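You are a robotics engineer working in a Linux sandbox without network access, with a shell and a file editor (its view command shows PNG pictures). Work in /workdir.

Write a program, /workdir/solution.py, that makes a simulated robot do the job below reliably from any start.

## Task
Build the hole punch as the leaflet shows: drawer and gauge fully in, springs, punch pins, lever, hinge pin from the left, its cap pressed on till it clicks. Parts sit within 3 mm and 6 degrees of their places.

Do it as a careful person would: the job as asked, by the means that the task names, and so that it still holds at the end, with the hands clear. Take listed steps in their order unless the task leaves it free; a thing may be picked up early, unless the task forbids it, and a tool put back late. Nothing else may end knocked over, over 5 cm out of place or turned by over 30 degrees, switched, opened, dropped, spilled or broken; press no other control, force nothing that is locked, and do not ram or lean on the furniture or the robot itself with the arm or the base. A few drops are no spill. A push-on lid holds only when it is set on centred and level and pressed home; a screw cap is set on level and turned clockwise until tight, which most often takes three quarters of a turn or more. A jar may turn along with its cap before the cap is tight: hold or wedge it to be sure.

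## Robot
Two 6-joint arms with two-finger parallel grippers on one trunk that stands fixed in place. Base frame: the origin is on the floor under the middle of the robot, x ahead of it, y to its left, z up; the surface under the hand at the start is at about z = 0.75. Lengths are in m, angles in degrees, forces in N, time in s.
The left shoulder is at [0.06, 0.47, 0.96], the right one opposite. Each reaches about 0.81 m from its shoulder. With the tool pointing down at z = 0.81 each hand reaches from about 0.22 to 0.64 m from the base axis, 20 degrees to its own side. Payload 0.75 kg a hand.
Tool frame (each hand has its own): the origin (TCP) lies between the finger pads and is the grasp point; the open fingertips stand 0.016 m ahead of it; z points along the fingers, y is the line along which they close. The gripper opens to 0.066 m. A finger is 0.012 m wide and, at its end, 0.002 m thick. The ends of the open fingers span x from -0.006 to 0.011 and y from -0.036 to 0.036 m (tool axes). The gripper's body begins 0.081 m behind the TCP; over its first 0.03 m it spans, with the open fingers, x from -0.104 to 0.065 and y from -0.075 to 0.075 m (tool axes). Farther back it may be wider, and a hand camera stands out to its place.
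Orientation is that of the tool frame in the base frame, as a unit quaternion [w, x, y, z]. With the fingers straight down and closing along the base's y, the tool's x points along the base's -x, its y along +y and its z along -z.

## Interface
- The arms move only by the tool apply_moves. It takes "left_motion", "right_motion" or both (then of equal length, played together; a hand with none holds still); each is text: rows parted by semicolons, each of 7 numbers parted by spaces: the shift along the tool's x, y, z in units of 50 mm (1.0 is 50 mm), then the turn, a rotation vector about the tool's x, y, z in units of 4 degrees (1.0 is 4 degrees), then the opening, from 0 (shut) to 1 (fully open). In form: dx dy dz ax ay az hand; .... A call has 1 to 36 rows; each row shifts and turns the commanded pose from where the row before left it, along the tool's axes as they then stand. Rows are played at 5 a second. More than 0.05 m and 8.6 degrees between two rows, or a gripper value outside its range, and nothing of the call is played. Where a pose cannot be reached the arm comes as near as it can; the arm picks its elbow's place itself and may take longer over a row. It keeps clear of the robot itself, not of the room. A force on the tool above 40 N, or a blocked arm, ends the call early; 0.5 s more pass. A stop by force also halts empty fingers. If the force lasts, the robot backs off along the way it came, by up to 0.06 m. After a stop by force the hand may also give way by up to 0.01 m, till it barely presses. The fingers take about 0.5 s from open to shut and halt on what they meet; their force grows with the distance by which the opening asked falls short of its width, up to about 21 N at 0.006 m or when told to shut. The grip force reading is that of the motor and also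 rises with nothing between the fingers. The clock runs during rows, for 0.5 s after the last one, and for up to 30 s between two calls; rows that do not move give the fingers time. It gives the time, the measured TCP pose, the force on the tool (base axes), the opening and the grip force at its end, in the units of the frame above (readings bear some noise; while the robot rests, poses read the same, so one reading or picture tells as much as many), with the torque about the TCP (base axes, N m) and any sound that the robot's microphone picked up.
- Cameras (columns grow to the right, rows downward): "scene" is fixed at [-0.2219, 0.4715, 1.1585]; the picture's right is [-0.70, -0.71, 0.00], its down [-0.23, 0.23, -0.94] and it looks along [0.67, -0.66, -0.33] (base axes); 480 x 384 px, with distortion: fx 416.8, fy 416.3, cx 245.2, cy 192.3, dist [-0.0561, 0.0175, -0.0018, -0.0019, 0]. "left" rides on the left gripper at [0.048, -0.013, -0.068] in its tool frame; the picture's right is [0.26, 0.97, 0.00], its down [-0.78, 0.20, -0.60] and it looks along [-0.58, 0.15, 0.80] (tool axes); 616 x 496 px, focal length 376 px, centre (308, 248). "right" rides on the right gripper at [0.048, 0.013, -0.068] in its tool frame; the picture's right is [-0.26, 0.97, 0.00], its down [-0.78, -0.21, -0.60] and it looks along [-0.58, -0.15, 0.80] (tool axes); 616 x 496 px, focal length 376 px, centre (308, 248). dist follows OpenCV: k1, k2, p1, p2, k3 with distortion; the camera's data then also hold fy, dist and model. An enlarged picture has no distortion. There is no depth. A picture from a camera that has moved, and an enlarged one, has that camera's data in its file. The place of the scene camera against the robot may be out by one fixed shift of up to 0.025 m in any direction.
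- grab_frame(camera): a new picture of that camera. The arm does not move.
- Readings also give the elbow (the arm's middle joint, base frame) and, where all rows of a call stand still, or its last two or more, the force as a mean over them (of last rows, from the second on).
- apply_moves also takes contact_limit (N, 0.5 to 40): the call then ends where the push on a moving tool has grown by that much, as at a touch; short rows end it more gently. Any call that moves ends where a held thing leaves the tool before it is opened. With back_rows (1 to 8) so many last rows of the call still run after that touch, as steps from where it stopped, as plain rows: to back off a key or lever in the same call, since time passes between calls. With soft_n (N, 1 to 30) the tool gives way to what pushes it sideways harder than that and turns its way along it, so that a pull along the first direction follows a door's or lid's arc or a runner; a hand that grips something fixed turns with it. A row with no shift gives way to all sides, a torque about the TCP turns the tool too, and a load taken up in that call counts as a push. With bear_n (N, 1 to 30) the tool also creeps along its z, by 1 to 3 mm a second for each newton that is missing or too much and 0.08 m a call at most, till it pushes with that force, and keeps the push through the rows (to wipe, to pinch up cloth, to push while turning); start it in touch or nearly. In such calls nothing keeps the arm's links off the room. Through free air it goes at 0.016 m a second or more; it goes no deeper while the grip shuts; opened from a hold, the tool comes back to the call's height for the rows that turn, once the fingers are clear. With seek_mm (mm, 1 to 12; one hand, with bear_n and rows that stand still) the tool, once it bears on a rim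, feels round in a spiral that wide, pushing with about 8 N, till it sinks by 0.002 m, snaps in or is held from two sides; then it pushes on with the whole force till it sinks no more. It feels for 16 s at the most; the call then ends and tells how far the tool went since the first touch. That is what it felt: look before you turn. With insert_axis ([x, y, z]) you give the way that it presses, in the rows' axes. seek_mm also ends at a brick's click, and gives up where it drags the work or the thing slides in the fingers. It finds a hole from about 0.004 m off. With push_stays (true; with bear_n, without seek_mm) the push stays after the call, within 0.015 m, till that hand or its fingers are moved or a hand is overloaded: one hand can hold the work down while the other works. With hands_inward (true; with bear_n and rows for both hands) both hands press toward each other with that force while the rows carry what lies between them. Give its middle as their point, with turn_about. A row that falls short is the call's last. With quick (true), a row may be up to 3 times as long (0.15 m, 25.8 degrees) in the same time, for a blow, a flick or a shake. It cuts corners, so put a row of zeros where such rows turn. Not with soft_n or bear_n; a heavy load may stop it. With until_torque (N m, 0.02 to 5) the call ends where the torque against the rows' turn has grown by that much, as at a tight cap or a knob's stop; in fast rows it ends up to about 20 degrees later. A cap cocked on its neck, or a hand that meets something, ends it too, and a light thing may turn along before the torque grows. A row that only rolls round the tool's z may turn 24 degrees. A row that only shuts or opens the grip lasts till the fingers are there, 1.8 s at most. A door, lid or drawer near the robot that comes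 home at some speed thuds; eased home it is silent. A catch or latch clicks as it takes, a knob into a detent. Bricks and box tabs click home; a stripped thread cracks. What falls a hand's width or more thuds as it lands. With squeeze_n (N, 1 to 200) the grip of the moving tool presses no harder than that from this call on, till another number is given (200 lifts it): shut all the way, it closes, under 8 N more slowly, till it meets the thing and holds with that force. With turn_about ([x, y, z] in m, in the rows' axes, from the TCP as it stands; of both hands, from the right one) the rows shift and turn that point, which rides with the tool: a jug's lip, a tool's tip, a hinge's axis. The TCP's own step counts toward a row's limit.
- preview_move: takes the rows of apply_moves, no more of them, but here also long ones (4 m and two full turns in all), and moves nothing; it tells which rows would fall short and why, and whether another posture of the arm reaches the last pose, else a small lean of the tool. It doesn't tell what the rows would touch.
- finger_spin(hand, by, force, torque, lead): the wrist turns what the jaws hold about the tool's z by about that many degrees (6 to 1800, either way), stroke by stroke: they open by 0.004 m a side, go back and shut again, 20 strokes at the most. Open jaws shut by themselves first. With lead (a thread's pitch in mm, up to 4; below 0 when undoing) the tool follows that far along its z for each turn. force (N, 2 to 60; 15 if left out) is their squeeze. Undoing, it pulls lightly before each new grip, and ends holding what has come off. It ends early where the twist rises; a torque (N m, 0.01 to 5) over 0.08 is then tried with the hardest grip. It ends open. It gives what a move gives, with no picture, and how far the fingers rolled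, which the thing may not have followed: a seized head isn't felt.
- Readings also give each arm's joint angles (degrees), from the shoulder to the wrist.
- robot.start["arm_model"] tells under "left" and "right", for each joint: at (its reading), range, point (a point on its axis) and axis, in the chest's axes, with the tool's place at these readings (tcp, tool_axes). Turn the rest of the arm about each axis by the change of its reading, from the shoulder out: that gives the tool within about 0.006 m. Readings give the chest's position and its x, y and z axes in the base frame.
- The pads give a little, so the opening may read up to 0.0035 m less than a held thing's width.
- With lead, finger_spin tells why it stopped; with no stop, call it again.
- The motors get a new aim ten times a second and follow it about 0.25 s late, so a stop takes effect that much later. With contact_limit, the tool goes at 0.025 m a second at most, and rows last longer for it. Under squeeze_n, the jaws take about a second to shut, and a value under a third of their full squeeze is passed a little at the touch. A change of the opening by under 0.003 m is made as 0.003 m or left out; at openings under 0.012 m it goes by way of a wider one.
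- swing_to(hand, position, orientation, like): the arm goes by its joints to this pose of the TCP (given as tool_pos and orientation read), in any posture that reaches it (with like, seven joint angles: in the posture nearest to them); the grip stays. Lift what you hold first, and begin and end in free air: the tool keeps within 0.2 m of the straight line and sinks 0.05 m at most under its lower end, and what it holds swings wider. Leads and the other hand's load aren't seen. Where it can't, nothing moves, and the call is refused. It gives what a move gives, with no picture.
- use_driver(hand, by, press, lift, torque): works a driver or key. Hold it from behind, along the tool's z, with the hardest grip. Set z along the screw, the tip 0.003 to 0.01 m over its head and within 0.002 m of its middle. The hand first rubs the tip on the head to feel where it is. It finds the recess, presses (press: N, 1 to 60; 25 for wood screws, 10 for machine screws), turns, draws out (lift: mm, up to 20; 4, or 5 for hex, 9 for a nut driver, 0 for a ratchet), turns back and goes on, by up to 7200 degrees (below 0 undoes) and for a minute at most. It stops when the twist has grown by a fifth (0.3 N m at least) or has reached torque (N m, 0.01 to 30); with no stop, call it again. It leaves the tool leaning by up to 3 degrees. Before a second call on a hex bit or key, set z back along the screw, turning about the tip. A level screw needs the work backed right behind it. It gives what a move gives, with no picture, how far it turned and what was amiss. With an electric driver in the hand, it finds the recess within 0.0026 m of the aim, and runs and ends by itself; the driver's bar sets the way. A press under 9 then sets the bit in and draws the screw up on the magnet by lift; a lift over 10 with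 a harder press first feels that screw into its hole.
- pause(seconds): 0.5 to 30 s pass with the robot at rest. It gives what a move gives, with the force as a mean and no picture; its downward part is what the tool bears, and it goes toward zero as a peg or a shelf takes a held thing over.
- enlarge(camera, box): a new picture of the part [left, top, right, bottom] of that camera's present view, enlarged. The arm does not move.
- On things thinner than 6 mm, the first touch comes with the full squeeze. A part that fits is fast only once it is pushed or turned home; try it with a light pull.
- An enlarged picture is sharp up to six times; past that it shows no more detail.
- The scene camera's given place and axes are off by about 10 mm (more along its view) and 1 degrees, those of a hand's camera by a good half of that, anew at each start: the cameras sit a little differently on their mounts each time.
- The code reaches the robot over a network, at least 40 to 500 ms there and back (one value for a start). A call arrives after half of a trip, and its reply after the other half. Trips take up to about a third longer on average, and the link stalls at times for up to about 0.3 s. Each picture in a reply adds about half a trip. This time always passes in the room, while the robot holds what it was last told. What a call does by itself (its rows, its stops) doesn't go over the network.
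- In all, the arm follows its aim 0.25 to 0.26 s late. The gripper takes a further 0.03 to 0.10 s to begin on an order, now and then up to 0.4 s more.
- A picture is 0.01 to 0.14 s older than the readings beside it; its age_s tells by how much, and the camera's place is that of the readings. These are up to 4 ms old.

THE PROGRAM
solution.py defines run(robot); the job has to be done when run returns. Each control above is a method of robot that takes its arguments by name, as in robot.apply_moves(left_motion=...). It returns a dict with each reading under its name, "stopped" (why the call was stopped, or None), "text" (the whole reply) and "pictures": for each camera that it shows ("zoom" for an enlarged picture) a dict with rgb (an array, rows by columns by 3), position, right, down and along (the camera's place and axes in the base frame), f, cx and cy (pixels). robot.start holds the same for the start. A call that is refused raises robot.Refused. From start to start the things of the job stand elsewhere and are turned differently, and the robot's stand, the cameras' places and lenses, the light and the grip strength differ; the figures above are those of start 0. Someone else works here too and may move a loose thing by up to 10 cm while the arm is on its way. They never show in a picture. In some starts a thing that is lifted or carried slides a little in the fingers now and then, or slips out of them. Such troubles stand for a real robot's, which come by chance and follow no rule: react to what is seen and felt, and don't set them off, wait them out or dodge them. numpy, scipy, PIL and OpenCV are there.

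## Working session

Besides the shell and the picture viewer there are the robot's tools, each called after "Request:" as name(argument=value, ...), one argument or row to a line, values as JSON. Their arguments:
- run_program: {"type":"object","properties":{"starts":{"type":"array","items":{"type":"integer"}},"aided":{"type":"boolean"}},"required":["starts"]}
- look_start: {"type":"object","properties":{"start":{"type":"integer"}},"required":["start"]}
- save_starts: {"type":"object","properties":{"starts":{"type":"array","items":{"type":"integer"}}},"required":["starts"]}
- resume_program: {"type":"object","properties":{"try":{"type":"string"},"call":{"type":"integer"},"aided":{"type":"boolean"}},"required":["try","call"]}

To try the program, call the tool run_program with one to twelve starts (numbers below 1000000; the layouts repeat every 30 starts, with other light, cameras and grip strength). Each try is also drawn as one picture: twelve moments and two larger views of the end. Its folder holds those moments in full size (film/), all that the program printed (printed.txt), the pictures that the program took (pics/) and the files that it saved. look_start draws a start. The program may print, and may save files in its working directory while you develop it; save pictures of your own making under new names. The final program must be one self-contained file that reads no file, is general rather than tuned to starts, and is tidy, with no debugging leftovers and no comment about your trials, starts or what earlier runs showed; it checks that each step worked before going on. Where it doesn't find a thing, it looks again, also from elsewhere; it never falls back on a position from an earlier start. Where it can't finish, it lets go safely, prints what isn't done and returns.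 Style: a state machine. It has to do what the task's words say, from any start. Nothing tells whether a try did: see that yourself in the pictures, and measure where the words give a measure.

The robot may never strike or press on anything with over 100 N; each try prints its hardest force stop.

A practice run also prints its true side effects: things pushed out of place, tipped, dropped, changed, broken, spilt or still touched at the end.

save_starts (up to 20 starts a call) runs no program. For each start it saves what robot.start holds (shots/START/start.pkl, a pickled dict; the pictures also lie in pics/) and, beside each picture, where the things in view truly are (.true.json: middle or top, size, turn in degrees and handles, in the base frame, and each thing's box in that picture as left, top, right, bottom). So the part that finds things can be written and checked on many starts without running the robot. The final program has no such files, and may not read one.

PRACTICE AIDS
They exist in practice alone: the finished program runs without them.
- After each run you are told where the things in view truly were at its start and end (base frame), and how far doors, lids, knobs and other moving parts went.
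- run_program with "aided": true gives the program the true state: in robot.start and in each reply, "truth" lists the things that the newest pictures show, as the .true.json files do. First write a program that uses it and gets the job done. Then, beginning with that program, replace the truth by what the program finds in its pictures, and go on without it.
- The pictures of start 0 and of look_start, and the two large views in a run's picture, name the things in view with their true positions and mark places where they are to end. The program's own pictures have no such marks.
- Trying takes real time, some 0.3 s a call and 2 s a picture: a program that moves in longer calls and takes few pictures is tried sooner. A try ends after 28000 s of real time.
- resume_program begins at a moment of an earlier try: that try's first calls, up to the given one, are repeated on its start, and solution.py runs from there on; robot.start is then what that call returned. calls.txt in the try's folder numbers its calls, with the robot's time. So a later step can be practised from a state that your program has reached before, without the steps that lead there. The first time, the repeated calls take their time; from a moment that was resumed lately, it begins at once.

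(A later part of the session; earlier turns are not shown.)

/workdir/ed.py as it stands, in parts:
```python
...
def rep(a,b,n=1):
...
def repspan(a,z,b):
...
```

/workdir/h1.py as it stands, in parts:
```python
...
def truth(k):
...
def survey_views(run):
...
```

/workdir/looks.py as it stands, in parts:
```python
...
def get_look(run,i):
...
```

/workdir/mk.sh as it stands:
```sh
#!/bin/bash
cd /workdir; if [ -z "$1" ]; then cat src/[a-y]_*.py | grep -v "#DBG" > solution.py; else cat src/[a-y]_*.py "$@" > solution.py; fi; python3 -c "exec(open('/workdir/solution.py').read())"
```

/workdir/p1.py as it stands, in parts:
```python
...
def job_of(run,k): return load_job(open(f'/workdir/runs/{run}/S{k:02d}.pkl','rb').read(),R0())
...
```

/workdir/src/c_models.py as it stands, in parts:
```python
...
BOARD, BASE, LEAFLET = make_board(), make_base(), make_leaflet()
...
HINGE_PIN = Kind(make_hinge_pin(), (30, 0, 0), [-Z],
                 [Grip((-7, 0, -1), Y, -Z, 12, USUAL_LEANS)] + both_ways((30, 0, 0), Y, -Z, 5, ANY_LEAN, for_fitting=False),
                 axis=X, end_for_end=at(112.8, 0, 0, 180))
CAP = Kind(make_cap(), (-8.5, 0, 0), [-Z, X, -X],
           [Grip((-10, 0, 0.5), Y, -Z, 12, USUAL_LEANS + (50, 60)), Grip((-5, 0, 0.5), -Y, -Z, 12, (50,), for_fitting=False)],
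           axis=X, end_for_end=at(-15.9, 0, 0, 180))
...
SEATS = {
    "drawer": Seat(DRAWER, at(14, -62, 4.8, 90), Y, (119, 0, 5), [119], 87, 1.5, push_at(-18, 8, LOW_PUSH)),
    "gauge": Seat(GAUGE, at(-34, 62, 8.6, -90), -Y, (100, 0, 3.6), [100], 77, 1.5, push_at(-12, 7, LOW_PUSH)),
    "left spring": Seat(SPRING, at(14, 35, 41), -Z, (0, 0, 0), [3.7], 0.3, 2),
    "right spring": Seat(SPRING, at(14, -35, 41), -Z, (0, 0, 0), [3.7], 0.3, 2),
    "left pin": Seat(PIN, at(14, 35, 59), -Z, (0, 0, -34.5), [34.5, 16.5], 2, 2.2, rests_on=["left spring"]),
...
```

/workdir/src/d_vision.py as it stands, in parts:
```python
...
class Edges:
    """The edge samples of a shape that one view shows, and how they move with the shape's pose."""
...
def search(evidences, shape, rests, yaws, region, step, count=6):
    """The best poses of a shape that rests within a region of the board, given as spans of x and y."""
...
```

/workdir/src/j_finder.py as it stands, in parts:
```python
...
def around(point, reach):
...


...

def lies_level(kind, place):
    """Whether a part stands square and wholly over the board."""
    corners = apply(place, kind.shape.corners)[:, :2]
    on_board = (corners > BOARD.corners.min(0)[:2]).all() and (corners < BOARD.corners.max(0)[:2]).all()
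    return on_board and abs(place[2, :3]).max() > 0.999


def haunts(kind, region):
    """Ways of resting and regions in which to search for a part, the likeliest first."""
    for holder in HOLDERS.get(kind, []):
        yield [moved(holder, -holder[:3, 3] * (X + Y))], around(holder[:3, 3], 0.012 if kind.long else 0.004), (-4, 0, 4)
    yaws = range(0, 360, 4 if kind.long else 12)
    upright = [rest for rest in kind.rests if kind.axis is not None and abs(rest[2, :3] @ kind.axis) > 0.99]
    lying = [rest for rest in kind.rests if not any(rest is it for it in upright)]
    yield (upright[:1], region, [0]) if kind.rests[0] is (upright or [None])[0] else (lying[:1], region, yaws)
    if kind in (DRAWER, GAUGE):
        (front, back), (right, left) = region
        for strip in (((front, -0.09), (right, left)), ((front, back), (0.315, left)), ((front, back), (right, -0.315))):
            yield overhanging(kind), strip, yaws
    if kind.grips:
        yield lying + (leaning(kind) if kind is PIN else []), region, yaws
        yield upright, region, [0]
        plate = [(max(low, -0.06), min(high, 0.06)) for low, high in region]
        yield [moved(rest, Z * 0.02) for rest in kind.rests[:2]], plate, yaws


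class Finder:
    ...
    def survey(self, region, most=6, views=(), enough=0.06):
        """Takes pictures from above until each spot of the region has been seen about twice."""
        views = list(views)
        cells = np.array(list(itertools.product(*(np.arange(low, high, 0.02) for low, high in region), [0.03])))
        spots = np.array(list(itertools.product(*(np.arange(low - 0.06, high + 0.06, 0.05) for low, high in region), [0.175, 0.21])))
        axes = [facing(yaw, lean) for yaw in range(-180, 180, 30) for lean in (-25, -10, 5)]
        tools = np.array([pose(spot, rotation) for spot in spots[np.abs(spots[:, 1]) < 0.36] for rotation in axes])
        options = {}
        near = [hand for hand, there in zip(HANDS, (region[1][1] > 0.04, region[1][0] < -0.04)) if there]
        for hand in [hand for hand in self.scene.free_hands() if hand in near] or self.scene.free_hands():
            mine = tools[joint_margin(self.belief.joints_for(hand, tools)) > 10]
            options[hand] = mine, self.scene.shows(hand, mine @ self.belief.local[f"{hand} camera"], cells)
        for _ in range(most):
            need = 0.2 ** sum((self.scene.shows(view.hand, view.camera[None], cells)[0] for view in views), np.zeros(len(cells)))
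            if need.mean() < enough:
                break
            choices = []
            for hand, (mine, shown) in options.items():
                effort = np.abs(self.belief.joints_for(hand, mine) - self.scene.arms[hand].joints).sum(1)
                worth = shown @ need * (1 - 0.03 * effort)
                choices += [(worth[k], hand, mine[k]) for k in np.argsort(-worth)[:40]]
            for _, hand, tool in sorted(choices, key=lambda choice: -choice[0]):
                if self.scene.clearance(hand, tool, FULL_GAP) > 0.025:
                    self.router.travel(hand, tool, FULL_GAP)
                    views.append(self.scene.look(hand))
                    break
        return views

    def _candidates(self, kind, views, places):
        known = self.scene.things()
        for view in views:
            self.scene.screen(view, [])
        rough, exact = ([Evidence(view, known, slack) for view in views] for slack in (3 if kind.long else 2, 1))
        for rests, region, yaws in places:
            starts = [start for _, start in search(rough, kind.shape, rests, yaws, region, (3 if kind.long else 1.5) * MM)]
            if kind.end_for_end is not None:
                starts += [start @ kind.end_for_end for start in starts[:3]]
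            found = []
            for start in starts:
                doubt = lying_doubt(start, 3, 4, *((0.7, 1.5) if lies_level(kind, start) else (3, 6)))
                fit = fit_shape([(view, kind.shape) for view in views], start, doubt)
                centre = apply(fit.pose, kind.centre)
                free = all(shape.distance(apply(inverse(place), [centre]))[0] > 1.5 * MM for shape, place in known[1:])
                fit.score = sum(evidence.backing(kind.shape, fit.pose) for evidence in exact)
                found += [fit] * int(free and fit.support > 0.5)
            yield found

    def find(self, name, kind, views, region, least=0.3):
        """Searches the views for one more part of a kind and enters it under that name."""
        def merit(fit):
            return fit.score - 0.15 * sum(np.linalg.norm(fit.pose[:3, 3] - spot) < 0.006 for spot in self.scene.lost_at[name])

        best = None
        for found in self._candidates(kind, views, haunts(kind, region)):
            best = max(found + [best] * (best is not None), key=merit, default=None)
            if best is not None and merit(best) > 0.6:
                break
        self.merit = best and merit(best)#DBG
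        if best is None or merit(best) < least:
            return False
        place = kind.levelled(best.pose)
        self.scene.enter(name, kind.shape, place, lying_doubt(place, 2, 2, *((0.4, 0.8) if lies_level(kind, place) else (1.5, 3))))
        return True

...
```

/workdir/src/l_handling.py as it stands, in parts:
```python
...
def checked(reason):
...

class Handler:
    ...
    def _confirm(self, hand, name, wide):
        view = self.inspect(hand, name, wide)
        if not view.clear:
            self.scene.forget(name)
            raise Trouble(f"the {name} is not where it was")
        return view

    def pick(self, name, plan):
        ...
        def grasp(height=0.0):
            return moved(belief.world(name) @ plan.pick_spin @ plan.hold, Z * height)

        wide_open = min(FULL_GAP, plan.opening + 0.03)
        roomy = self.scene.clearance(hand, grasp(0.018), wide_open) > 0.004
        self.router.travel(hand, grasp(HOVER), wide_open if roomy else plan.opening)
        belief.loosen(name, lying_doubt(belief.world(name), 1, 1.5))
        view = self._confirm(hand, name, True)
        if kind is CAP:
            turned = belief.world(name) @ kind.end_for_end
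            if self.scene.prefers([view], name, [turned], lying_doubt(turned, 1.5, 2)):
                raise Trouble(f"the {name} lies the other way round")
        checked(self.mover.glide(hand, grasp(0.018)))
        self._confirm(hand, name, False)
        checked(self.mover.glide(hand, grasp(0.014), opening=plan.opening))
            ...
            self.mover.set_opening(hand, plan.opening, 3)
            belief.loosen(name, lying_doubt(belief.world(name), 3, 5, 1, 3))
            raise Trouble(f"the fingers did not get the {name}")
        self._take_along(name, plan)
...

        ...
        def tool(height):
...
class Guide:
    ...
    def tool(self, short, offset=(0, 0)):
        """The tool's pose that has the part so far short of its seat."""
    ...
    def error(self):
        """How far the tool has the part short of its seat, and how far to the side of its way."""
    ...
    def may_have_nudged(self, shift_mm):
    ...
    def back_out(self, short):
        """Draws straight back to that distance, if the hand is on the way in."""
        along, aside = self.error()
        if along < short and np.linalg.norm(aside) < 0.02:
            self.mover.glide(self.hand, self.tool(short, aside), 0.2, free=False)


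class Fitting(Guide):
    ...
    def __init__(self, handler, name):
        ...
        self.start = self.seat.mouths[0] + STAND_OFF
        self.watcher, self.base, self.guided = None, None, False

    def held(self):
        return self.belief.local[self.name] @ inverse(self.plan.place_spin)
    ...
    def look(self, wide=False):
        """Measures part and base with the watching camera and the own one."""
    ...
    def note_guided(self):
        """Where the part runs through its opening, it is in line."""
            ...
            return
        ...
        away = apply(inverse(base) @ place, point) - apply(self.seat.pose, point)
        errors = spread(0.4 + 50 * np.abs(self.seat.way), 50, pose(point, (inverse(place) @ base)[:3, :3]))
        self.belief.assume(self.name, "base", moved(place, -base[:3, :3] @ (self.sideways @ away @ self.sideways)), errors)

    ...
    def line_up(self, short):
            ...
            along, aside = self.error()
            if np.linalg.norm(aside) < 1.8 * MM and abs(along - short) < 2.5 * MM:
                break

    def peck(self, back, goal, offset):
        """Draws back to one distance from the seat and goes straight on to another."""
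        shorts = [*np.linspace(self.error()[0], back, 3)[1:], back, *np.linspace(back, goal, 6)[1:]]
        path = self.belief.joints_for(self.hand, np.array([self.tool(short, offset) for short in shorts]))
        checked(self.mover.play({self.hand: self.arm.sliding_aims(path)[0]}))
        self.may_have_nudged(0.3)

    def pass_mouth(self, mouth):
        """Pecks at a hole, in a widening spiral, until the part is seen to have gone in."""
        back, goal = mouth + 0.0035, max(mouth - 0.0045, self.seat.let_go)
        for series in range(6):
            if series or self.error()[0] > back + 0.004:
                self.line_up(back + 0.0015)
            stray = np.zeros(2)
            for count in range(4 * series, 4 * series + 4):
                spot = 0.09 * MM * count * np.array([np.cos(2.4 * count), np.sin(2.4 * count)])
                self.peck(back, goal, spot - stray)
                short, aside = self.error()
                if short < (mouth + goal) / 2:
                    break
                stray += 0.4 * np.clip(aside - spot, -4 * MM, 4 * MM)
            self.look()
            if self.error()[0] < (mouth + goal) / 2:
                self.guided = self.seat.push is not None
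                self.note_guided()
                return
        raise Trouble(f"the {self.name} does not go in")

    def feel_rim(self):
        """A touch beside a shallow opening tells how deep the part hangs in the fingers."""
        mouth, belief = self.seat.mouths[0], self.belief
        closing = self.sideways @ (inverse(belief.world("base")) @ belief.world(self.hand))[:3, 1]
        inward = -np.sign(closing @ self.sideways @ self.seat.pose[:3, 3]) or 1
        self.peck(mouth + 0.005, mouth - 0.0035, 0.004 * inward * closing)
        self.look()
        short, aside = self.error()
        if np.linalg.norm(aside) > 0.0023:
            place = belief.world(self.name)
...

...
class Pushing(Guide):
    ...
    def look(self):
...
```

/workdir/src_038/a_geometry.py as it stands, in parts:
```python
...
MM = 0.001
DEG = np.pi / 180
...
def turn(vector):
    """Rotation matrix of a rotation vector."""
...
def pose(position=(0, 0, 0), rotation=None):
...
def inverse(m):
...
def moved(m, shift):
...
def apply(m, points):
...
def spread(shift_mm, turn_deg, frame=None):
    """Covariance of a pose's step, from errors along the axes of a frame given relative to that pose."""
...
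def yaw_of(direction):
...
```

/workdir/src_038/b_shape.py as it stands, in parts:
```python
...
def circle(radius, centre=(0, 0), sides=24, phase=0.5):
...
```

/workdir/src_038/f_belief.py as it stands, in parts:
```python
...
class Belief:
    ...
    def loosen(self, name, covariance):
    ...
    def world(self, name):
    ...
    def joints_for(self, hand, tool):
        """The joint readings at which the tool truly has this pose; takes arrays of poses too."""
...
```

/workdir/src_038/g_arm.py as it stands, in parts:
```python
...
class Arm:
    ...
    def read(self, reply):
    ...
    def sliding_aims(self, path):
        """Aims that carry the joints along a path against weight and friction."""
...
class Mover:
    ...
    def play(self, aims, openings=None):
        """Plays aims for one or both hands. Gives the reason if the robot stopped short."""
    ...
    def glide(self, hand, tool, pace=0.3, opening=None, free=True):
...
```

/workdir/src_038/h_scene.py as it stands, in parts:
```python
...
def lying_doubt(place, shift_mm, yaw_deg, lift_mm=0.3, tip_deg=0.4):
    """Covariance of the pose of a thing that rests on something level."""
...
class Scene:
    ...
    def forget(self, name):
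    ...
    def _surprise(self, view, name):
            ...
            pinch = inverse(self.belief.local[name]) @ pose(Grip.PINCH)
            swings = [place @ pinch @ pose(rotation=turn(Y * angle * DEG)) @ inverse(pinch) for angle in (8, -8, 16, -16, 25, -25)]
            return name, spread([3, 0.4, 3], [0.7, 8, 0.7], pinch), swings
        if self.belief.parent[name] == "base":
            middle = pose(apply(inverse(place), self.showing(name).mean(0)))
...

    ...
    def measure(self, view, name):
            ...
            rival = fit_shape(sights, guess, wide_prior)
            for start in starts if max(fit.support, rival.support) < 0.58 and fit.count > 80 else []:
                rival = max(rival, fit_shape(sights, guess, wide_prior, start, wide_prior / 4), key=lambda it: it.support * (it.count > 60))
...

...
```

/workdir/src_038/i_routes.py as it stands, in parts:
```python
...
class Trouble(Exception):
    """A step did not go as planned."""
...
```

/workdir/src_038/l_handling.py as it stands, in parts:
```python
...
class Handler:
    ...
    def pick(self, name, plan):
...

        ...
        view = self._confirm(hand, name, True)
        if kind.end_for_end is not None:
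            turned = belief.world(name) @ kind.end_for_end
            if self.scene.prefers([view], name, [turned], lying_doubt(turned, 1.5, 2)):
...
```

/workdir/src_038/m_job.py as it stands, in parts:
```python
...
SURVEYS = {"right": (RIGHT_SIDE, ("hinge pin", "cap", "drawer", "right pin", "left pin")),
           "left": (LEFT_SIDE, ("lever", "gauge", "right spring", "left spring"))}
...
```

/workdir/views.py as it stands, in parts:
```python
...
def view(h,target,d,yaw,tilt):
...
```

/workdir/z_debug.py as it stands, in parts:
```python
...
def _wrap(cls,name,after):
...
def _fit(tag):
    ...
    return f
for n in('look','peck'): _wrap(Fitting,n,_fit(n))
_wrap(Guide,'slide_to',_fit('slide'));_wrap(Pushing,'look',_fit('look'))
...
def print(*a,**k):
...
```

```bash
cd /workdir && cat > e15.py <<'EOF'
from ed import *
# finder
rep("""            if kind.end_for_end is not None:
                starts += [""","""            if kind.end_for_end is not None and 180 in yaws:
                starts += [""")
rep("""        for found in self._candidates(kind, views, haunts(kind, region)):
            best = max(found + [best] * (best is not None), key=merit, default=None)
            if best is not None and merit(best) > 0.6:
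                break
""","""        for found in self._candidates(kind, views, haunts(kind, region)):
            best = max(found + [best] * (best is not None), key=merit, default=None)
            if best is not None and merit(best) > 0.55:
                break
""")
rep("""                worth = shown @ need * (1 - 0.03 * effort)
""","""                eyes = (mine @ self.belief.local[f"{hand} camera"])[:, :3, 3]
                novelty = np.min([np.linalg.norm(eyes - view.camera[:3, 3], axis=1) for view in views] + [np.full(len(eyes), 0.1)], 0)
                worth = shown @ need * (1 - 0.03 * effort) * (0.03 + novelty)
""")
rep("""        if kind is CAP:
            turned""","""        if kind.end_for_end is not None:
            turned""")
# held parts
rep("""            swings = [place @ pinch @ pose(rotation=turn(Y * angle * DEG)) @ inverse(pinch) for angle in (8, -8, 16, -16, 25, -25)]
            return name, spread([3, 0.4, 3], [0.7, 8, 0.7], pinch), swings
""","""            step = 8 * DEG if view.wide else np.clip(0.005 / np.linalg.norm(SEATS[name].tip - pinch[:3, 3]), 2 * DEG, 8 * DEG)
            swings = [place @ pinch @ pose(rotation=turn(Y * k * step)) @ inverse(pinch) for k in (1, -1, 2, -2, 3, -3, 4, -4)]
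            return name, spread([3, 0.4, 3], [0.7, 8, 0.7], pinch), swings
""")
rep("max(fit.support, rival.support) < 0.58 and","max(fit.support, rival.support) < 0.62 and")
# guiding
rep("""        along, aside = self.error()
        if along < short and np.linalg.norm(aside) < 0.02:
            self.mover.glide(self.hand, self.tool(short, aside), 0.2, free=False)
""","""        along, aside = self.error()
        if along < short and np.linalg.norm(aside) < 0.03:
            way = self.belief.world("base")[:3, :3] @ self.seat.way
            self.mover.glide(self.hand, moved(self.belief.world(self.hand), way * (along - short)), 0.2, free=False)
""")
rep("""        self.watcher, self.base, self.guided = None, None, False
""","""        self.watcher, self.base, self.guided = None, None, False
        self.stray = np.zeros(2)
""")
rep("""        errors = spread(0.4 + 50 * np.abs(self.seat.way)""","""        if np.linalg.norm(self.sideways @ away) > 0.0035:
            raise Trouble(f"the {self.name} has missed its opening")
        errors = spread(0.4 + 50 * np.abs(self.seat.way)""")
repspan("""            if np.linalg.norm(aside) < 1.8 * MM and abs(along - short) < 2.5 * MM:""","""    def feel_rim(self):""",'''            if np.linalg.norm(aside) < 1.8 * MM and abs(along - short) < 2.5 * MM:
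                return
        if np.linalg.norm(aside) > 6 * MM or abs(along - short) > 6 * MM:
            raise Trouble(f"the {self.name} does not come into line")

    def peck(self, back, goal, offset):
        """Draws back to one distance from the seat and goes straight on to another."""
        shorts = [*np.linspace(self.error()[0], back, 3)[1:], back, *np.linspace(back, goal, int((back - goal) / 0.0016) + 2)[1:]]
        path = self.belief.joints_for(self.hand, np.array([self.tool(short, offset) for short in shorts]))
        checked(self.mover.play({self.hand: self.arm.sliding_aims(path)[0]}))

    def run_up(self, back, near, spot):
        """Friction makes a stroke stray. Strokes that end just before the opening show by how much."""
        for _ in range(4):
            self.peck(back, near, spot - self.stray)
            miss = self.error()[1] - spot
            self.stray += 0.6 * np.clip(miss, -4 * MM, 4 * MM)
            if np.linalg.norm(miss) < 0.8 * MM:
                return

    def go_on(self, goal):
        """Carries a stroke on, with the joints still leaning on their friction."""
        short, aside = self.error()
        shorts = [*np.linspace(short, goal, 5), goal, goal, goal]
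        path = self.belief.joints_for(self.hand, np.array([self.tool(short, aside) for short in shorts]))
        checked(self.mover.play({self.hand: self.arm.aim + path[1:] - path[0]}))
        self.may_have_nudged(0.3)

    def pass_mouth(self, mouth):
        """Tries a hole, in a widening spiral, until the part is seen to have gone in."""
        back = min([mouth + 0.006] + [earlier - 0.003 for earlier in self.seat.mouths if earlier > mouth])
        goal = max(mouth - 0.0045, self.seat.let_go)
        inside = (mouth + goal) / 2
        for count in range(14):
            spot = 0.65 * MM * np.sqrt(count) * np.array([np.cos(2.4 * count), np.sin(2.4 * count)])
            if self.error()[0] > back + 0.003 or (count and not self.guided):
                self.line_up(back)
            if self.guided:
                self.peck(min(back, self.error()[0] + 0.003 * (count > 0)), goal, spot)
                self.may_have_nudged(0.3)
            else:
                self.run_up(back, mouth + 0.002, spot)
                self.go_on(goal)
            if inside - 0.0005 < self.error()[0] < mouth - 0.001:
                self.go_on(self.error()[0] - 0.003)
            self.look()
            if self.error()[0] < inside:
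                self.guided = self.seat.push is not None
                self.note_guided()
                return
        raise Trouble(f"the {self.name} does not go in")

    def feel_rim(self):''')
rep("""        self.peck(mouth + 0.005, mouth - 0.0035, 0.004 * inward * closing)
""","""        self.peck(mouth + 0.005, mouth - 0.0035, 0.004 * inward * closing)
        self.may_have_nudged(0.3)
""")
EOF
cat ed.py; python3 e15.py; sed -n '/def line_up/,/def withdraw/p' src/l_handling.py | head -100
```

```text
import glob
def rep(a,b,n=1):
    hits=[f for f in sorted(glob.glob('/workdir/src/*.py'))+['/workdir/z_debug.py'] if a in open(f).read()]
    assert len(hits)==1,(hits,a)
    s=open(hits[0]).read();assert s.count(a)==n,(s.count(a),a);open(hits[0],'w').write(s.replace(a,b))
def repspan(a,z,b):
    "replace from the start of a up to (not including) z"
    hits=[f for f in sorted(glob.glob('/workdir/src/*.py')) if a in open(f).read()]
    assert len(hits)==1,(hits,a)
    s=open(hits[0]).read();assert s.count(a)==1,a;i=s.index(a);j=s.index(z,i+len(a)) if z else len(s);open(hits[0],'w').write(s[:i]+b+s[j:])
    def line_up(self, short):
        for stage in np.arange(self.error()[0] - 0.018, short + 0.015, -0.025):
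            self.slide_to(stage)
            self.look()
        for _ in range(3):
            self.slide_to(short, free=short > self.seat.mouths[0])
            self.look()
            along, aside = self.error()
            if np.linalg.norm(aside) < 1.8 * MM and abs(along - short) < 2.5 * MM:
                return
        if np.linalg.norm(aside) > 6 * MM or abs(along - short) > 6 * MM:
            raise Trouble(f"the {self.name} does not come into line")

    def peck(self, back, goal, offset):
        """Draws back to one distance from the seat and goes straight on to another."""
        shorts = [*np.linspace(self.error()[0], back, 3)[1:], back, *np.linspace(back, goal, int((back - goal) / 0.0016) + 2)[1:]]
        path = self.belief.joints_for(self.hand, np.array([self.tool(short, offset) for short in shorts]))
        checked(self.mover.play({self.hand: self.arm.sliding_aims(path)[0]}))

    def run_up(self, back, near, spot):
        """Friction makes a stroke stray. Strokes that end just before the opening show by how much."""
        for _ in range(4):
            self.peck(back, near, spot - self.stray)
            miss = self.error()[1] - spot
            self.stray += 0.6 * np.clip(miss, -4 * MM, 4 * MM)
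            if np.linalg.norm(miss) < 0.8 * MM:
                return

    def go_on(self, goal):
        """Carries a stroke on, with the joints still leaning on their friction."""
        short, aside = self.error()
        shorts = [*np.linspace(short, goal, 5), goal, goal, goal]
        path = self.belief.joints_for(self.hand, np.array([self.tool(short, aside) for short in shorts]))
        checked(self.mover.play({self.hand: self.arm.aim + path[1:] - path[0]}))
        self.may_have_nudged(0.3)

    def pass_mouth(self, mouth):
        """Tries a hole, in a widening spiral, until the part is seen to have gone in."""
        back = min([mouth + 0.006] + [earlier - 0.003 for earlier in self.seat.mouths if earlier > mouth])
        goal = max(mouth - 0.0045, self.seat.let_go)
        inside = (mouth + goal) / 2
        for count in range(14):
            spot = 0.65 * MM * np.sqrt(count) * np.array([np.cos(2.4 * count), np.sin(2.4 * count)])
            if self.error()[0] > back + 0.003 or (count and not self.guided):
                self.line_up(back)
            if self.guided:
                self.peck(min(back, self.error()[0] + 0.003 * (count > 0)), goal, spot)
                self.may_have_nudged(0.3)
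            else:
                self.run_up(back, mouth + 0.002, spot)
                self.go_on(goal)
            if inside - 0.0005 < self.error()[0] < mouth - 0.001:
                self.go_on(self.error()[0] - 0.003)
            self.look()
            if self.error()[0] < inside:
                self.guided = self.seat.push is not None
                self.note_guided()
                return
        raise Trouble(f"the {self.name} does not go in")

    def feel_rim(self):    def feel_rim(self):
        """A touch beside a shallow opening tells how deep the part hangs in the fingers."""
        mouth, belief = self.seat.mouths[0], self.belief
        closing = self.sideways @ (inverse(belief.world("base")) @ belief.world(self.hand))[:3, 1]
        inward = -np.sign(closing @ self.sideways @ self.seat.pose[:3, 3]) or 1
        self.peck(mouth + 0.005, mouth - 0.0035, 0.004 * inward * closing)
        self.may_have_nudged(0.3)
        self.look()
        short, aside = self.error()
        if np.linalg.norm(aside) > 0.0023:
            place = belief.world(self.name)
            sight = np.r_[unit(apply(inverse(place), belief.world(f"{self.hand} camera")[:3, 3]) - self.point), 0, 0, 0]
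            belief.loosen(self.name, np.outer(sight, sight) * (2 * MM) ** 2)
            belief.assume(self.name, "base", moved(place, self.seat.way * (short - mouth)), spread([50, 50, 0.25], 50))
        self.line_up(mouth + 0.005)

    def lead_in(self):
        """Takes the part through each opening on its way, and on to where it can be let go."""
        if self.seat.kind is SPRING:
            self.feel_rim()
        for mouth in self.seat.mouths:
            self.pass_mouth(mouth)
        for beyond in (0, 0.001, 0.002):
            if self.error()[0] > self.seat.let_go + 0.0012:
                self.slide_to(self.seat.let_go - beyond)
                self.look()
        if self.error()[0] > self.seat.let_go + 0.004:
            raise Trouble(f"the {self.name} sticks")

    def withdraw(self):
```

```bash
cd /workdir && cat > e16.py <<'EOF'
from ed import *
rep("    def feel_rim(self):    def feel_rim(self):","    def feel_rim(self):")
rep("int((back - goal) / 0.0016) + 2","int(abs(back - goal) / 0.0016) + 2")
rep("""            miss = self.error()[1] - spot
            self.stray += 0.6 * np.clip(miss, -4 * MM, 4 * MM)
            if np.linalg.norm(miss) < 0.8 * MM:
                return
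""","""            short, aside = self.error()
            self.stray += 0.6 * np.clip(aside - spot, -4 * MM, 4 * MM)
            if np.linalg.norm(aside - spot) < 0.8 * MM or short < near - 0.004:
                return
""")
rep("for n in('look','peck'): _wrap(Fitting,n,_fit(n))","for n in('look','peck','go_on'): _wrap(Fitting,n,_fit(n))")
EOF
python3 e16.py; ./mk.sh z_debug.py; cat > g1.py <<'EOF'
import re,sys,glob
for f in sorted(glob.glob(f'runs/{sys.argv[1]}*/out.txt')):
    st=None;s=''
    for l in open(f):
        if '====' in l:
            if s: print(f.split('start')[1][:-8],st.split()[4][0]+st.split()[5][:3],s)
            st=l;s='';continue
        if re.search(sys.argv[2],st or ''):
            m=re.search(r'([FP]) ([lr]) (peck|look|slide|go_on) ([-\d.]+ )?short ([-\d.]+) aside \[ *([-\d.]+) +([-\d.]+) *\]',l)
            if m and m[3]!='slide': s+=f" {m[2] if m[1]=='P' else ''}{m[3][0].upper()}{m[5]}({float(m[6]):.1f},{float(m[7]):.1f})"
            m=re.search(r'force left (\d+)',l)
            if m: s+=f' |{m[1]}'
            if 'heard' in l: s+=' SOUND'
            if 'Trouble' in l: s+=' '+l.split('PRINT')[1].strip()
EOF
ls runs | grep -E '^03[5-8]'; (time python3 h1.py all 038_start41 038_start65 038_start38 038_start48 > h1a.txt 2>&1) 2>&1 | grep real & (python3 h1.py all 038_start36 038_start39 038_start52 038_start87 > h1b.txt 2>&1); wait; cat h1a.txt h1b.txt
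```

```text
035_start23
036_start0
036_start18
036_start23
036_start5
037_start32
037_start35
037_start46
037_start53
037_start56
037_start57
038_start36
038_start38
038_start39
038_start41
038_start48
038_start52
038_start65
038_start87
real	4m4.940s
038_start41 hpin 0.56 e4 2s | ccap 1.18 e1 1s | ddra 2.02 e2 t9 13s | rpin 1.19 e0 2s | lpin 0.45 e1 42s | llev 1.27 e1 1s | ggau 2.04 e1 10s | rspr 0.87 e1 1s | lspr 0.59 e1 2s
038_start65 hpin 0.61 e3 2s | ccap 1.01 e1 1s | ddra 1.54 e2 13s | rpin 1.21 e0 2s | lpin 0.43 e1 41s | llev 1.74 e1 1s | ggau 1.42 e0 10s | rspr 1.10 e1 1s | lspr 0.76 e0 2s
038_start38 hpin 0.85 e11!! 2s | ccap 2.17 e0 2s | ddra 3.08 e1 11s | rpin 0.71 e1 1s | lpin 1.37 e0 2s | llev 1.18 e1 1s | ggau 1.84 e1 t11 9s | rspr 0.65 e1 1s | lspr 0.48 e1 9s
038_start48 hpin 0.67 e3 1s | ccap 1.20 e0 1s | ddra 2.24 e1 10s | rpin 1.67 e0 1s | lpin 1.22 e1 t43 36s | llev 1.39 e0 1s | ggau 1.26 e1 t9 9s | rspr 1.32 e1 1s | lspr 0.89 e0 1s
038_start36 hpin 1.11 e1 1s | ccap 0.59 e0 1s | ddra 1.82 e2 t10 13s | rpin 1.08 e0 2s | lpin 0.69 e1 2s | llev 1.37 e0 1s | ggau 1.64 e1 9s | rspr 0.56 e2 1s | lspr 0.60 e0 2s
038_start39 hpin 0.58 e4 1s | ccap 1.17 e0 1s | ddra 2.27 e2 t2 11s | rpin 0.70 e1 1s | lpin 1.33 e0 2s | llev 1.43 e0 2s | ggau 1.89 e0 9s | rspr 0.58 e0 1s | lspr 0.48 e1 10s
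038_start52 hpin 1.09 e4 2s | ccap 1.48 e1 2s | ddra 2.43 e1 13s | rpin 1.12 e1 2s | lpin 1.58 e1 3s | llev 1.82 e1 2s | ggau 2.03 e0 10s | rspr 1.27 e1 2s | lspr 0.94 e1 2s
038_start87 hpin 1.40 e2 2s | ccap 1.88 e1 1s | ddra 3.01 e1 12s | rpin 0.82 e1 2s | lpin 1.33 e1 2s | llev 1.49 e1 1s | ggau 2.05 e1 10s | rspr 0.47 e1 10s | lspr 0.46 e2 10s
```

```bash
cd /workdir && cat > h4.py <<'EOF'
exec(open('/workdir/h1.py').read().split("if __name__=='__main__':\n    names")[0])
for n in ('hinge pin','pin cap','punch lever','punch pin','return spring'):
    P=np.array([p for k in range(30) for p,y in truth(k).get(n,[])])*1000
    print(n,len(P),'med',np.median(P,0).round(1),'min',P.min(0).round(1),'max',P.max(0).round(1))
print(apply(HOLDERS[HINGE_PIN][0],HINGE_PIN.shape.middle)*1000)
EOF
python3 h4.py; Q=1 python3 h3.py "hinge pin" 038_start38 038_start41 038_start39 038_start52
```

```text
hinge pin 30 med [  59. -266.   12.] min [  59. -266.   12.] max [  60. -266.   12.]
pin cap 30 med [ 115. -278.   12.] min [ 115. -278.   12.] max [ 115. -278.   12.]
punch lever 30 med [ 54. 275.  17.] min [ 54. 275.  17.] max [ 54. 275.  17.]
punch pin 60 med [ 112. -125.   21.] min [  85. -184.   15.] max [147. -33.  21.]
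return spring 60 med [121.  138.5   9. ] min [75. 65.  9.] max [145. 213.  10.]
[  59.5 -266.    12.3]
start38 hinge pin: T1.19(h1 e4 t5 y92) 1.07(h1 e7 t2 y-91) F1.75(h1 e156 t3 y88) 1.41(h1 e170 t4 y-87) 11s
start41 hinge pin: T0.73(h1 e8 t1 y-90) F1.13(h1 e211 t8 y89) 0.92(h1 e211 t7 y-90) 10s
start39 hinge pin: T1.07(h1 e9 t2 y-90) 0.83(h1 e4 t5 y93) F0.81(h1 e206 t2 y90) 0.70(h1 e194 t3 y-93) 10s
start52 hinge pin: T1.37(h1 e9 t2 y-88) 1.24(h1 e13 t3 y91) F1.28(h1 e19 t6 y-96) 0.47(h1 e233 t8 y88) 10s
```

```bash
cd /workdir && cat > e17.py <<'EOF'
from ed import *
rep("""    for holder in HOLDERS.get(kind, []):
        yield [moved(holder, -holder[:3, 3] * (X + Y))], around(holder[:3, 3], 0.012 if kind.long else 0.004), (-4, 0, 4)
""","""    yield HOLDERS.get(kind, []), None, []
""")
rep("""            starts = [start for _, start in search(rough, kind.shape, rests, yaws, region, (3 if kind.long else 1.5) * MM)]
""","""            step = 3 if kind.long and region else 1.5
            starts = [start for _, start in search(rough, kind.shape, rests, yaws, region, step * MM)] if region else rests
""")
rep("""doubt = lying_doubt(start, 3, 4, *(""","""doubt = lying_doubt(start, step, 4, *(""")
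EOF
python3 e17.py; ./mk.sh z_debug.py; cat looks.py; cat show.py; cat > h5.py <<'EOF'
# draw the best false candidates
exec(open('/workdir/h1.py').read().split("if __name__=='__main__':\n    names")[0])
n=sys.argv[1];ims=[]
for run in sys.argv[2:]:
    J=job_of(run,2);S=J.scene;kind=SEATS[n].kind;S.shapes.pop(n);V=survey_views(run)
    h=[h for h in SURVEYS if n in SURVEYS[h][1]][0];views=[get_look(run,i) for i in V[h]]
    C=[f for found in J.finder._candidates(kind,views,list(haunts(kind,SURVEYS[h][0]))[:2]) for f in found]
    C.sort(key=lambda f:-f.score);print(run,[(round(f.score,2),round(f.support,2),(apply(f.pose,kind.shape.middle)*1000).round().tolist(),round(yaw_of(f.pose[:3,0]))) for f in C[:5]])
    f=C[0];v=max(views,key=lambda v:Edges(v,kind.shape,f.pose).count);im=v.rgb.copy()
    for p in Edges(v,kind.shape,f.pose).pixels: cv2.circle(im,tuple(int(x) for x in p),1,(255,0,0),-1)
    ims.append(im)
cv2.imwrite('pics/a.png',np.hstack(ims)[:,:,::-1])
EOF
python3 h5.py "hinge pin" 038_start38 038_start41
```

```text
exec(open('/workdir/dev.py').read())
def shape_of(n): return BOARD if n is None else BASE if n=='base' else SEATS[n].kind.shape
def get_look(run,i):
    d=pickle.load(open(f'/workdir/runs/{run}/L{i:03d}.pkl','rb'))
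    v=View(dict(rgb=cv2.imdecode(d['jpg'],1)[:,:,::-1].copy(),f=d['f'],cx=d['centre'][0]+.5,cy=d['centre'][1]+.5),d['camera']);h=d['hand'];o=other(h)
    v.hands=[(make_fingers(round(d['tools'][h][1]/MM,1)),d['tools'][h][0],0.7*MM),(make_fingers(round(d['tools'][o][1]/MM),True),d['tools'][o][0],1.5*MM)];v.d=d;v.hand=h
    return v
def screen(v,but): v.screens=v.hands+[(shape_of(n),p,0.) for n,p in v.d['things'].items() if n not in but]
def drawn(v):
    im=(255*(v.rgb/255.)**0.85).astype(np.uint8).copy();cols=[(255,0,255),(0,200,0),(0,160,255),(255,128,0)]
    for i,(n,p) in enumerate(v.d['things'].items()):
        screen(v,[n]);e=Edges(v,shape_of(n),p,5,900);x,y=np.round(e.pixels).astype(int).T
        c=cols[min(i,2) if n in v.d['fits'] else 3];im[y,x]=c;im[y,x+1]=c;im[y+1,x]=c
    return im
exec(open('/workdir/looks.py').read())
I=[int(a) for a in sys.argv[2].split(',')]
sheet([drawn(get_look(sys.argv[1],i)) for i in I],int(sys.argv[3]) if len(sys.argv)>3 else 3,tags=I,scale=float(sys.argv[4]) if len(sys.argv)>4 else 0.85)
038_start38 [(np.float64(1.75), np.float64(0.64), [176.0, -164.0, -0.0], 88), (np.float64(1.41), np.float64(0.55), [181.0, -149.0, 1.0], -87), (np.float64(1.19), np.float64(0.57), [58.0, -265.0, 8.0], 92), (np.float64(1.18), np.float64(0.52), [60.0, -258.0, 5.0], 89), (np.float64(1.07), np.float64(0.5), [60.0, -265.0, 5.0], -91)]
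038_start41 [(np.float64(1.13), np.float64(0.53), [-146.0, -215.0, 6.0], 89), (np.float64(1.02), np.float64(0.53), [-149.0, -333.0, -6.0], 91), (np.float64(1.0), np.float64(0.53), [-146.0, -125.0, 9.0], 90), (np.float64(0.92), np.float64(0.52), [-147.0, -220.0, 1.0], -90), (np.float64(0.91), np.float64(0.55), [56.0, -266.0, 12.0], -92)]
```

View /workdir/pics/a.png

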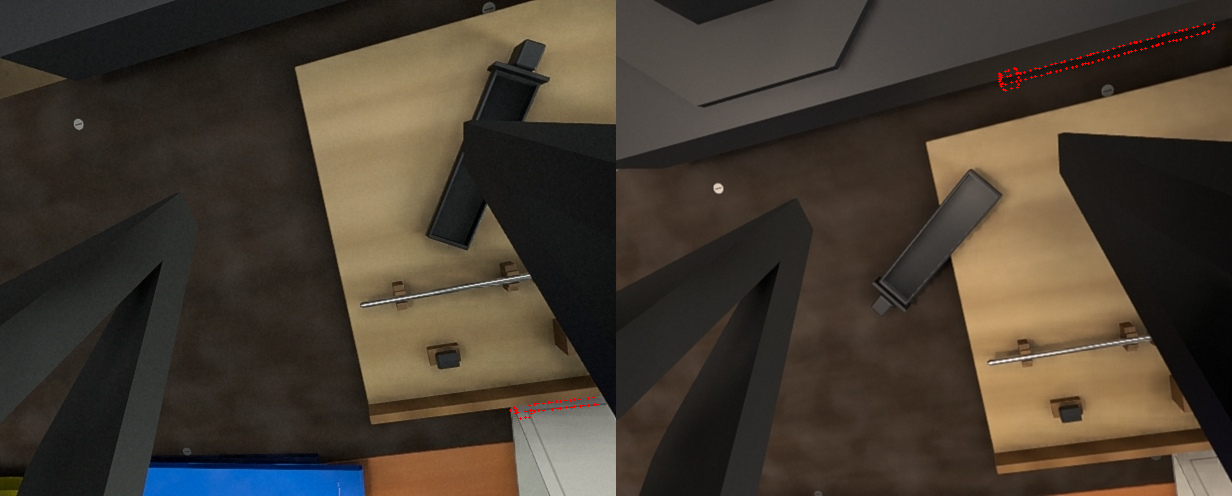

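```bash
cd /workdir && cat > e18.py <<'EOF'
from ed import *
rep('''def lies_level(kind, place):
    """Whether a part stands square and wholly over the board."""
    corners = apply(place, kind.shape.corners)[:, :2]
    on_board = (corners > BOARD.corners.min(0)[:2]).all() and (corners < BOARD.corners.max(0)[:2]).all()
    return on_board and abs(place[2, :3]).max() > 0.999
''','''def over_board(points):
    return (points[..., :2] > BOARD.corners.min(0)[:2]).all() and (points[..., :2] < BOARD.corners.max(0)[:2]).all()


def lies_level(kind, place):
    """Whether a part stands square and wholly over the board."""
    return over_board(apply(place, kind.shape.corners)) and abs(place[2, :3]).max() > 0.999
''')
rep("for evidence in exact)\n","for evidence in exact) * (1 if over_board(centre) else 0.5)\n")
rep("""            belief.loosen(name, lying_doubt(belief.world(name), 3, 5, 1, 3))
            raise Trouble(f"the fingers did not get""","""            self.scene.forget(name)
            raise Trouble(f"the fingers did not get""")
EOF
python3 e18.py; ./mk.sh z_debug.py; (python3 h1.py all 038_start41 038_start65 038_start38 > h1a.txt 2>&1) & (python3 h1.py all 038_start36 038_start39 038_start48 > h1b.txt 2>&1); wait; cat h1a.txt h1b.txt
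```

```text
038_start41 hpin 0.91 e3 2s | ccap 1.14 e0 1s | ddra 1.35 e18 t7!! 13s | rpin 1.19 e0 3s | lpin 0.41 e1 43s | llev 1.28 e1 1s | ggau 2.04 e1 10s | rspr 0.95 e1 1s | lspr 0.60 e1 2s
038_start65 hpin 0.84 e2 1s | ccap 0.99 e1 1s | ddra 1.54 e2 12s | rpin 1.20 e0 2s | lpin 0.39 e1 35s | llev 1.74 e1 1s | ggau 1.42 e0 8s | rspr 1.12 e1 1s | lspr 0.77 e0 1s
038_start38 hpin 0.75 e3 1s | ccap 2.15 e0 1s | ddra 3.08 e1 10s | rpin 0.71 e1 1s | lpin 1.33 e1 2s | llev 1.18 e1 1s | ggau 1.17 e13 t9!! 8s | rspr 0.73 e1 1s | lspr 0.55 e1 1s
038_start36 hpin 1.11 e1 2s | ccap 0.65 e0 1s | ddra 0.91 e2 t10 13s | rpin 1.05 e0 2s | lpin 0.70 e1 2s | llev 1.37 e0 1s | ggau 1.64 e1 9s | rspr 0.65 e1 1s | lspr 0.60 e0 1s
038_start39 hpin 0.96 e3 1s | ccap 1.14 e0 1s | ddra 2.27 e2 t2 12s | rpin 0.70 e1 2s | lpin 1.32 e0 2s | llev 1.43 e0 1s | ggau 1.89 e0 9s | rspr 0.60 e0 2s | lspr 0.56 e1 2s
038_start48 hpin 0.97 e3 1s | ccap 1.20 e0 1s | ddra 2.24 e1 12s | rpin 1.67 e1 2s | lpin 1.21 e1 t43 33s | llev 1.39 e0 1s | ggau 0.94 e15 t6!! 9s | rspr 1.32 e1 1s | lspr 0.90 e1 1s
```

```bash
cd /workdir && cat > e19.py <<'EOF'
from ed import *
rep('''def over_board(points):
    return (points[..., :2] > BOARD.corners.min(0)[:2]).all() and (points[..., :2] < BOARD.corners.max(0)[:2]).all()
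''','''def over_board(kind, place):
    """Which corners of a part are over the board."""
    corners = apply(place, kind.shape.corners)[:, :2]
    return ((corners > BOARD.corners.min(0)[:2]) & (corners < BOARD.corners.max(0)[:2])).all(1)
''')
rep("return over_board(apply(place, kind.shape.corners)) and","return over_board(kind, place).all() and")
rep("for evidence in exact) * (1 if over_board(centre) else 0.5)\n","for evidence in exact)\n                fit.score *= 1 if over_board(kind, fit.pose).any() else 0.5\n")
EOF
python3 e19.py; ./mk.sh z_debug.py; (python3 h1.py drawer,gauge 038_start41 038_start38 > h1a.txt 2>&1) & (python3 h1.py drawer,gauge 038_start36 038_start48 > h1b.txt 2>&1); wait; cat h1a.txt h1b.txt; cp -r src src_039
```

```text
038_start41 ddra 2.02 e2 t9 12s | ggau 2.04 e1 10s
038_start38 ddra 3.08 e1 16s | ggau 1.84 e1 t11 9s
038_start36 ddra 1.82 e2 t10 13s | ggau 1.64 e1 8s
038_start48 ddra 2.24 e1 13s | ggau 1.26 e1 t9 10s
```

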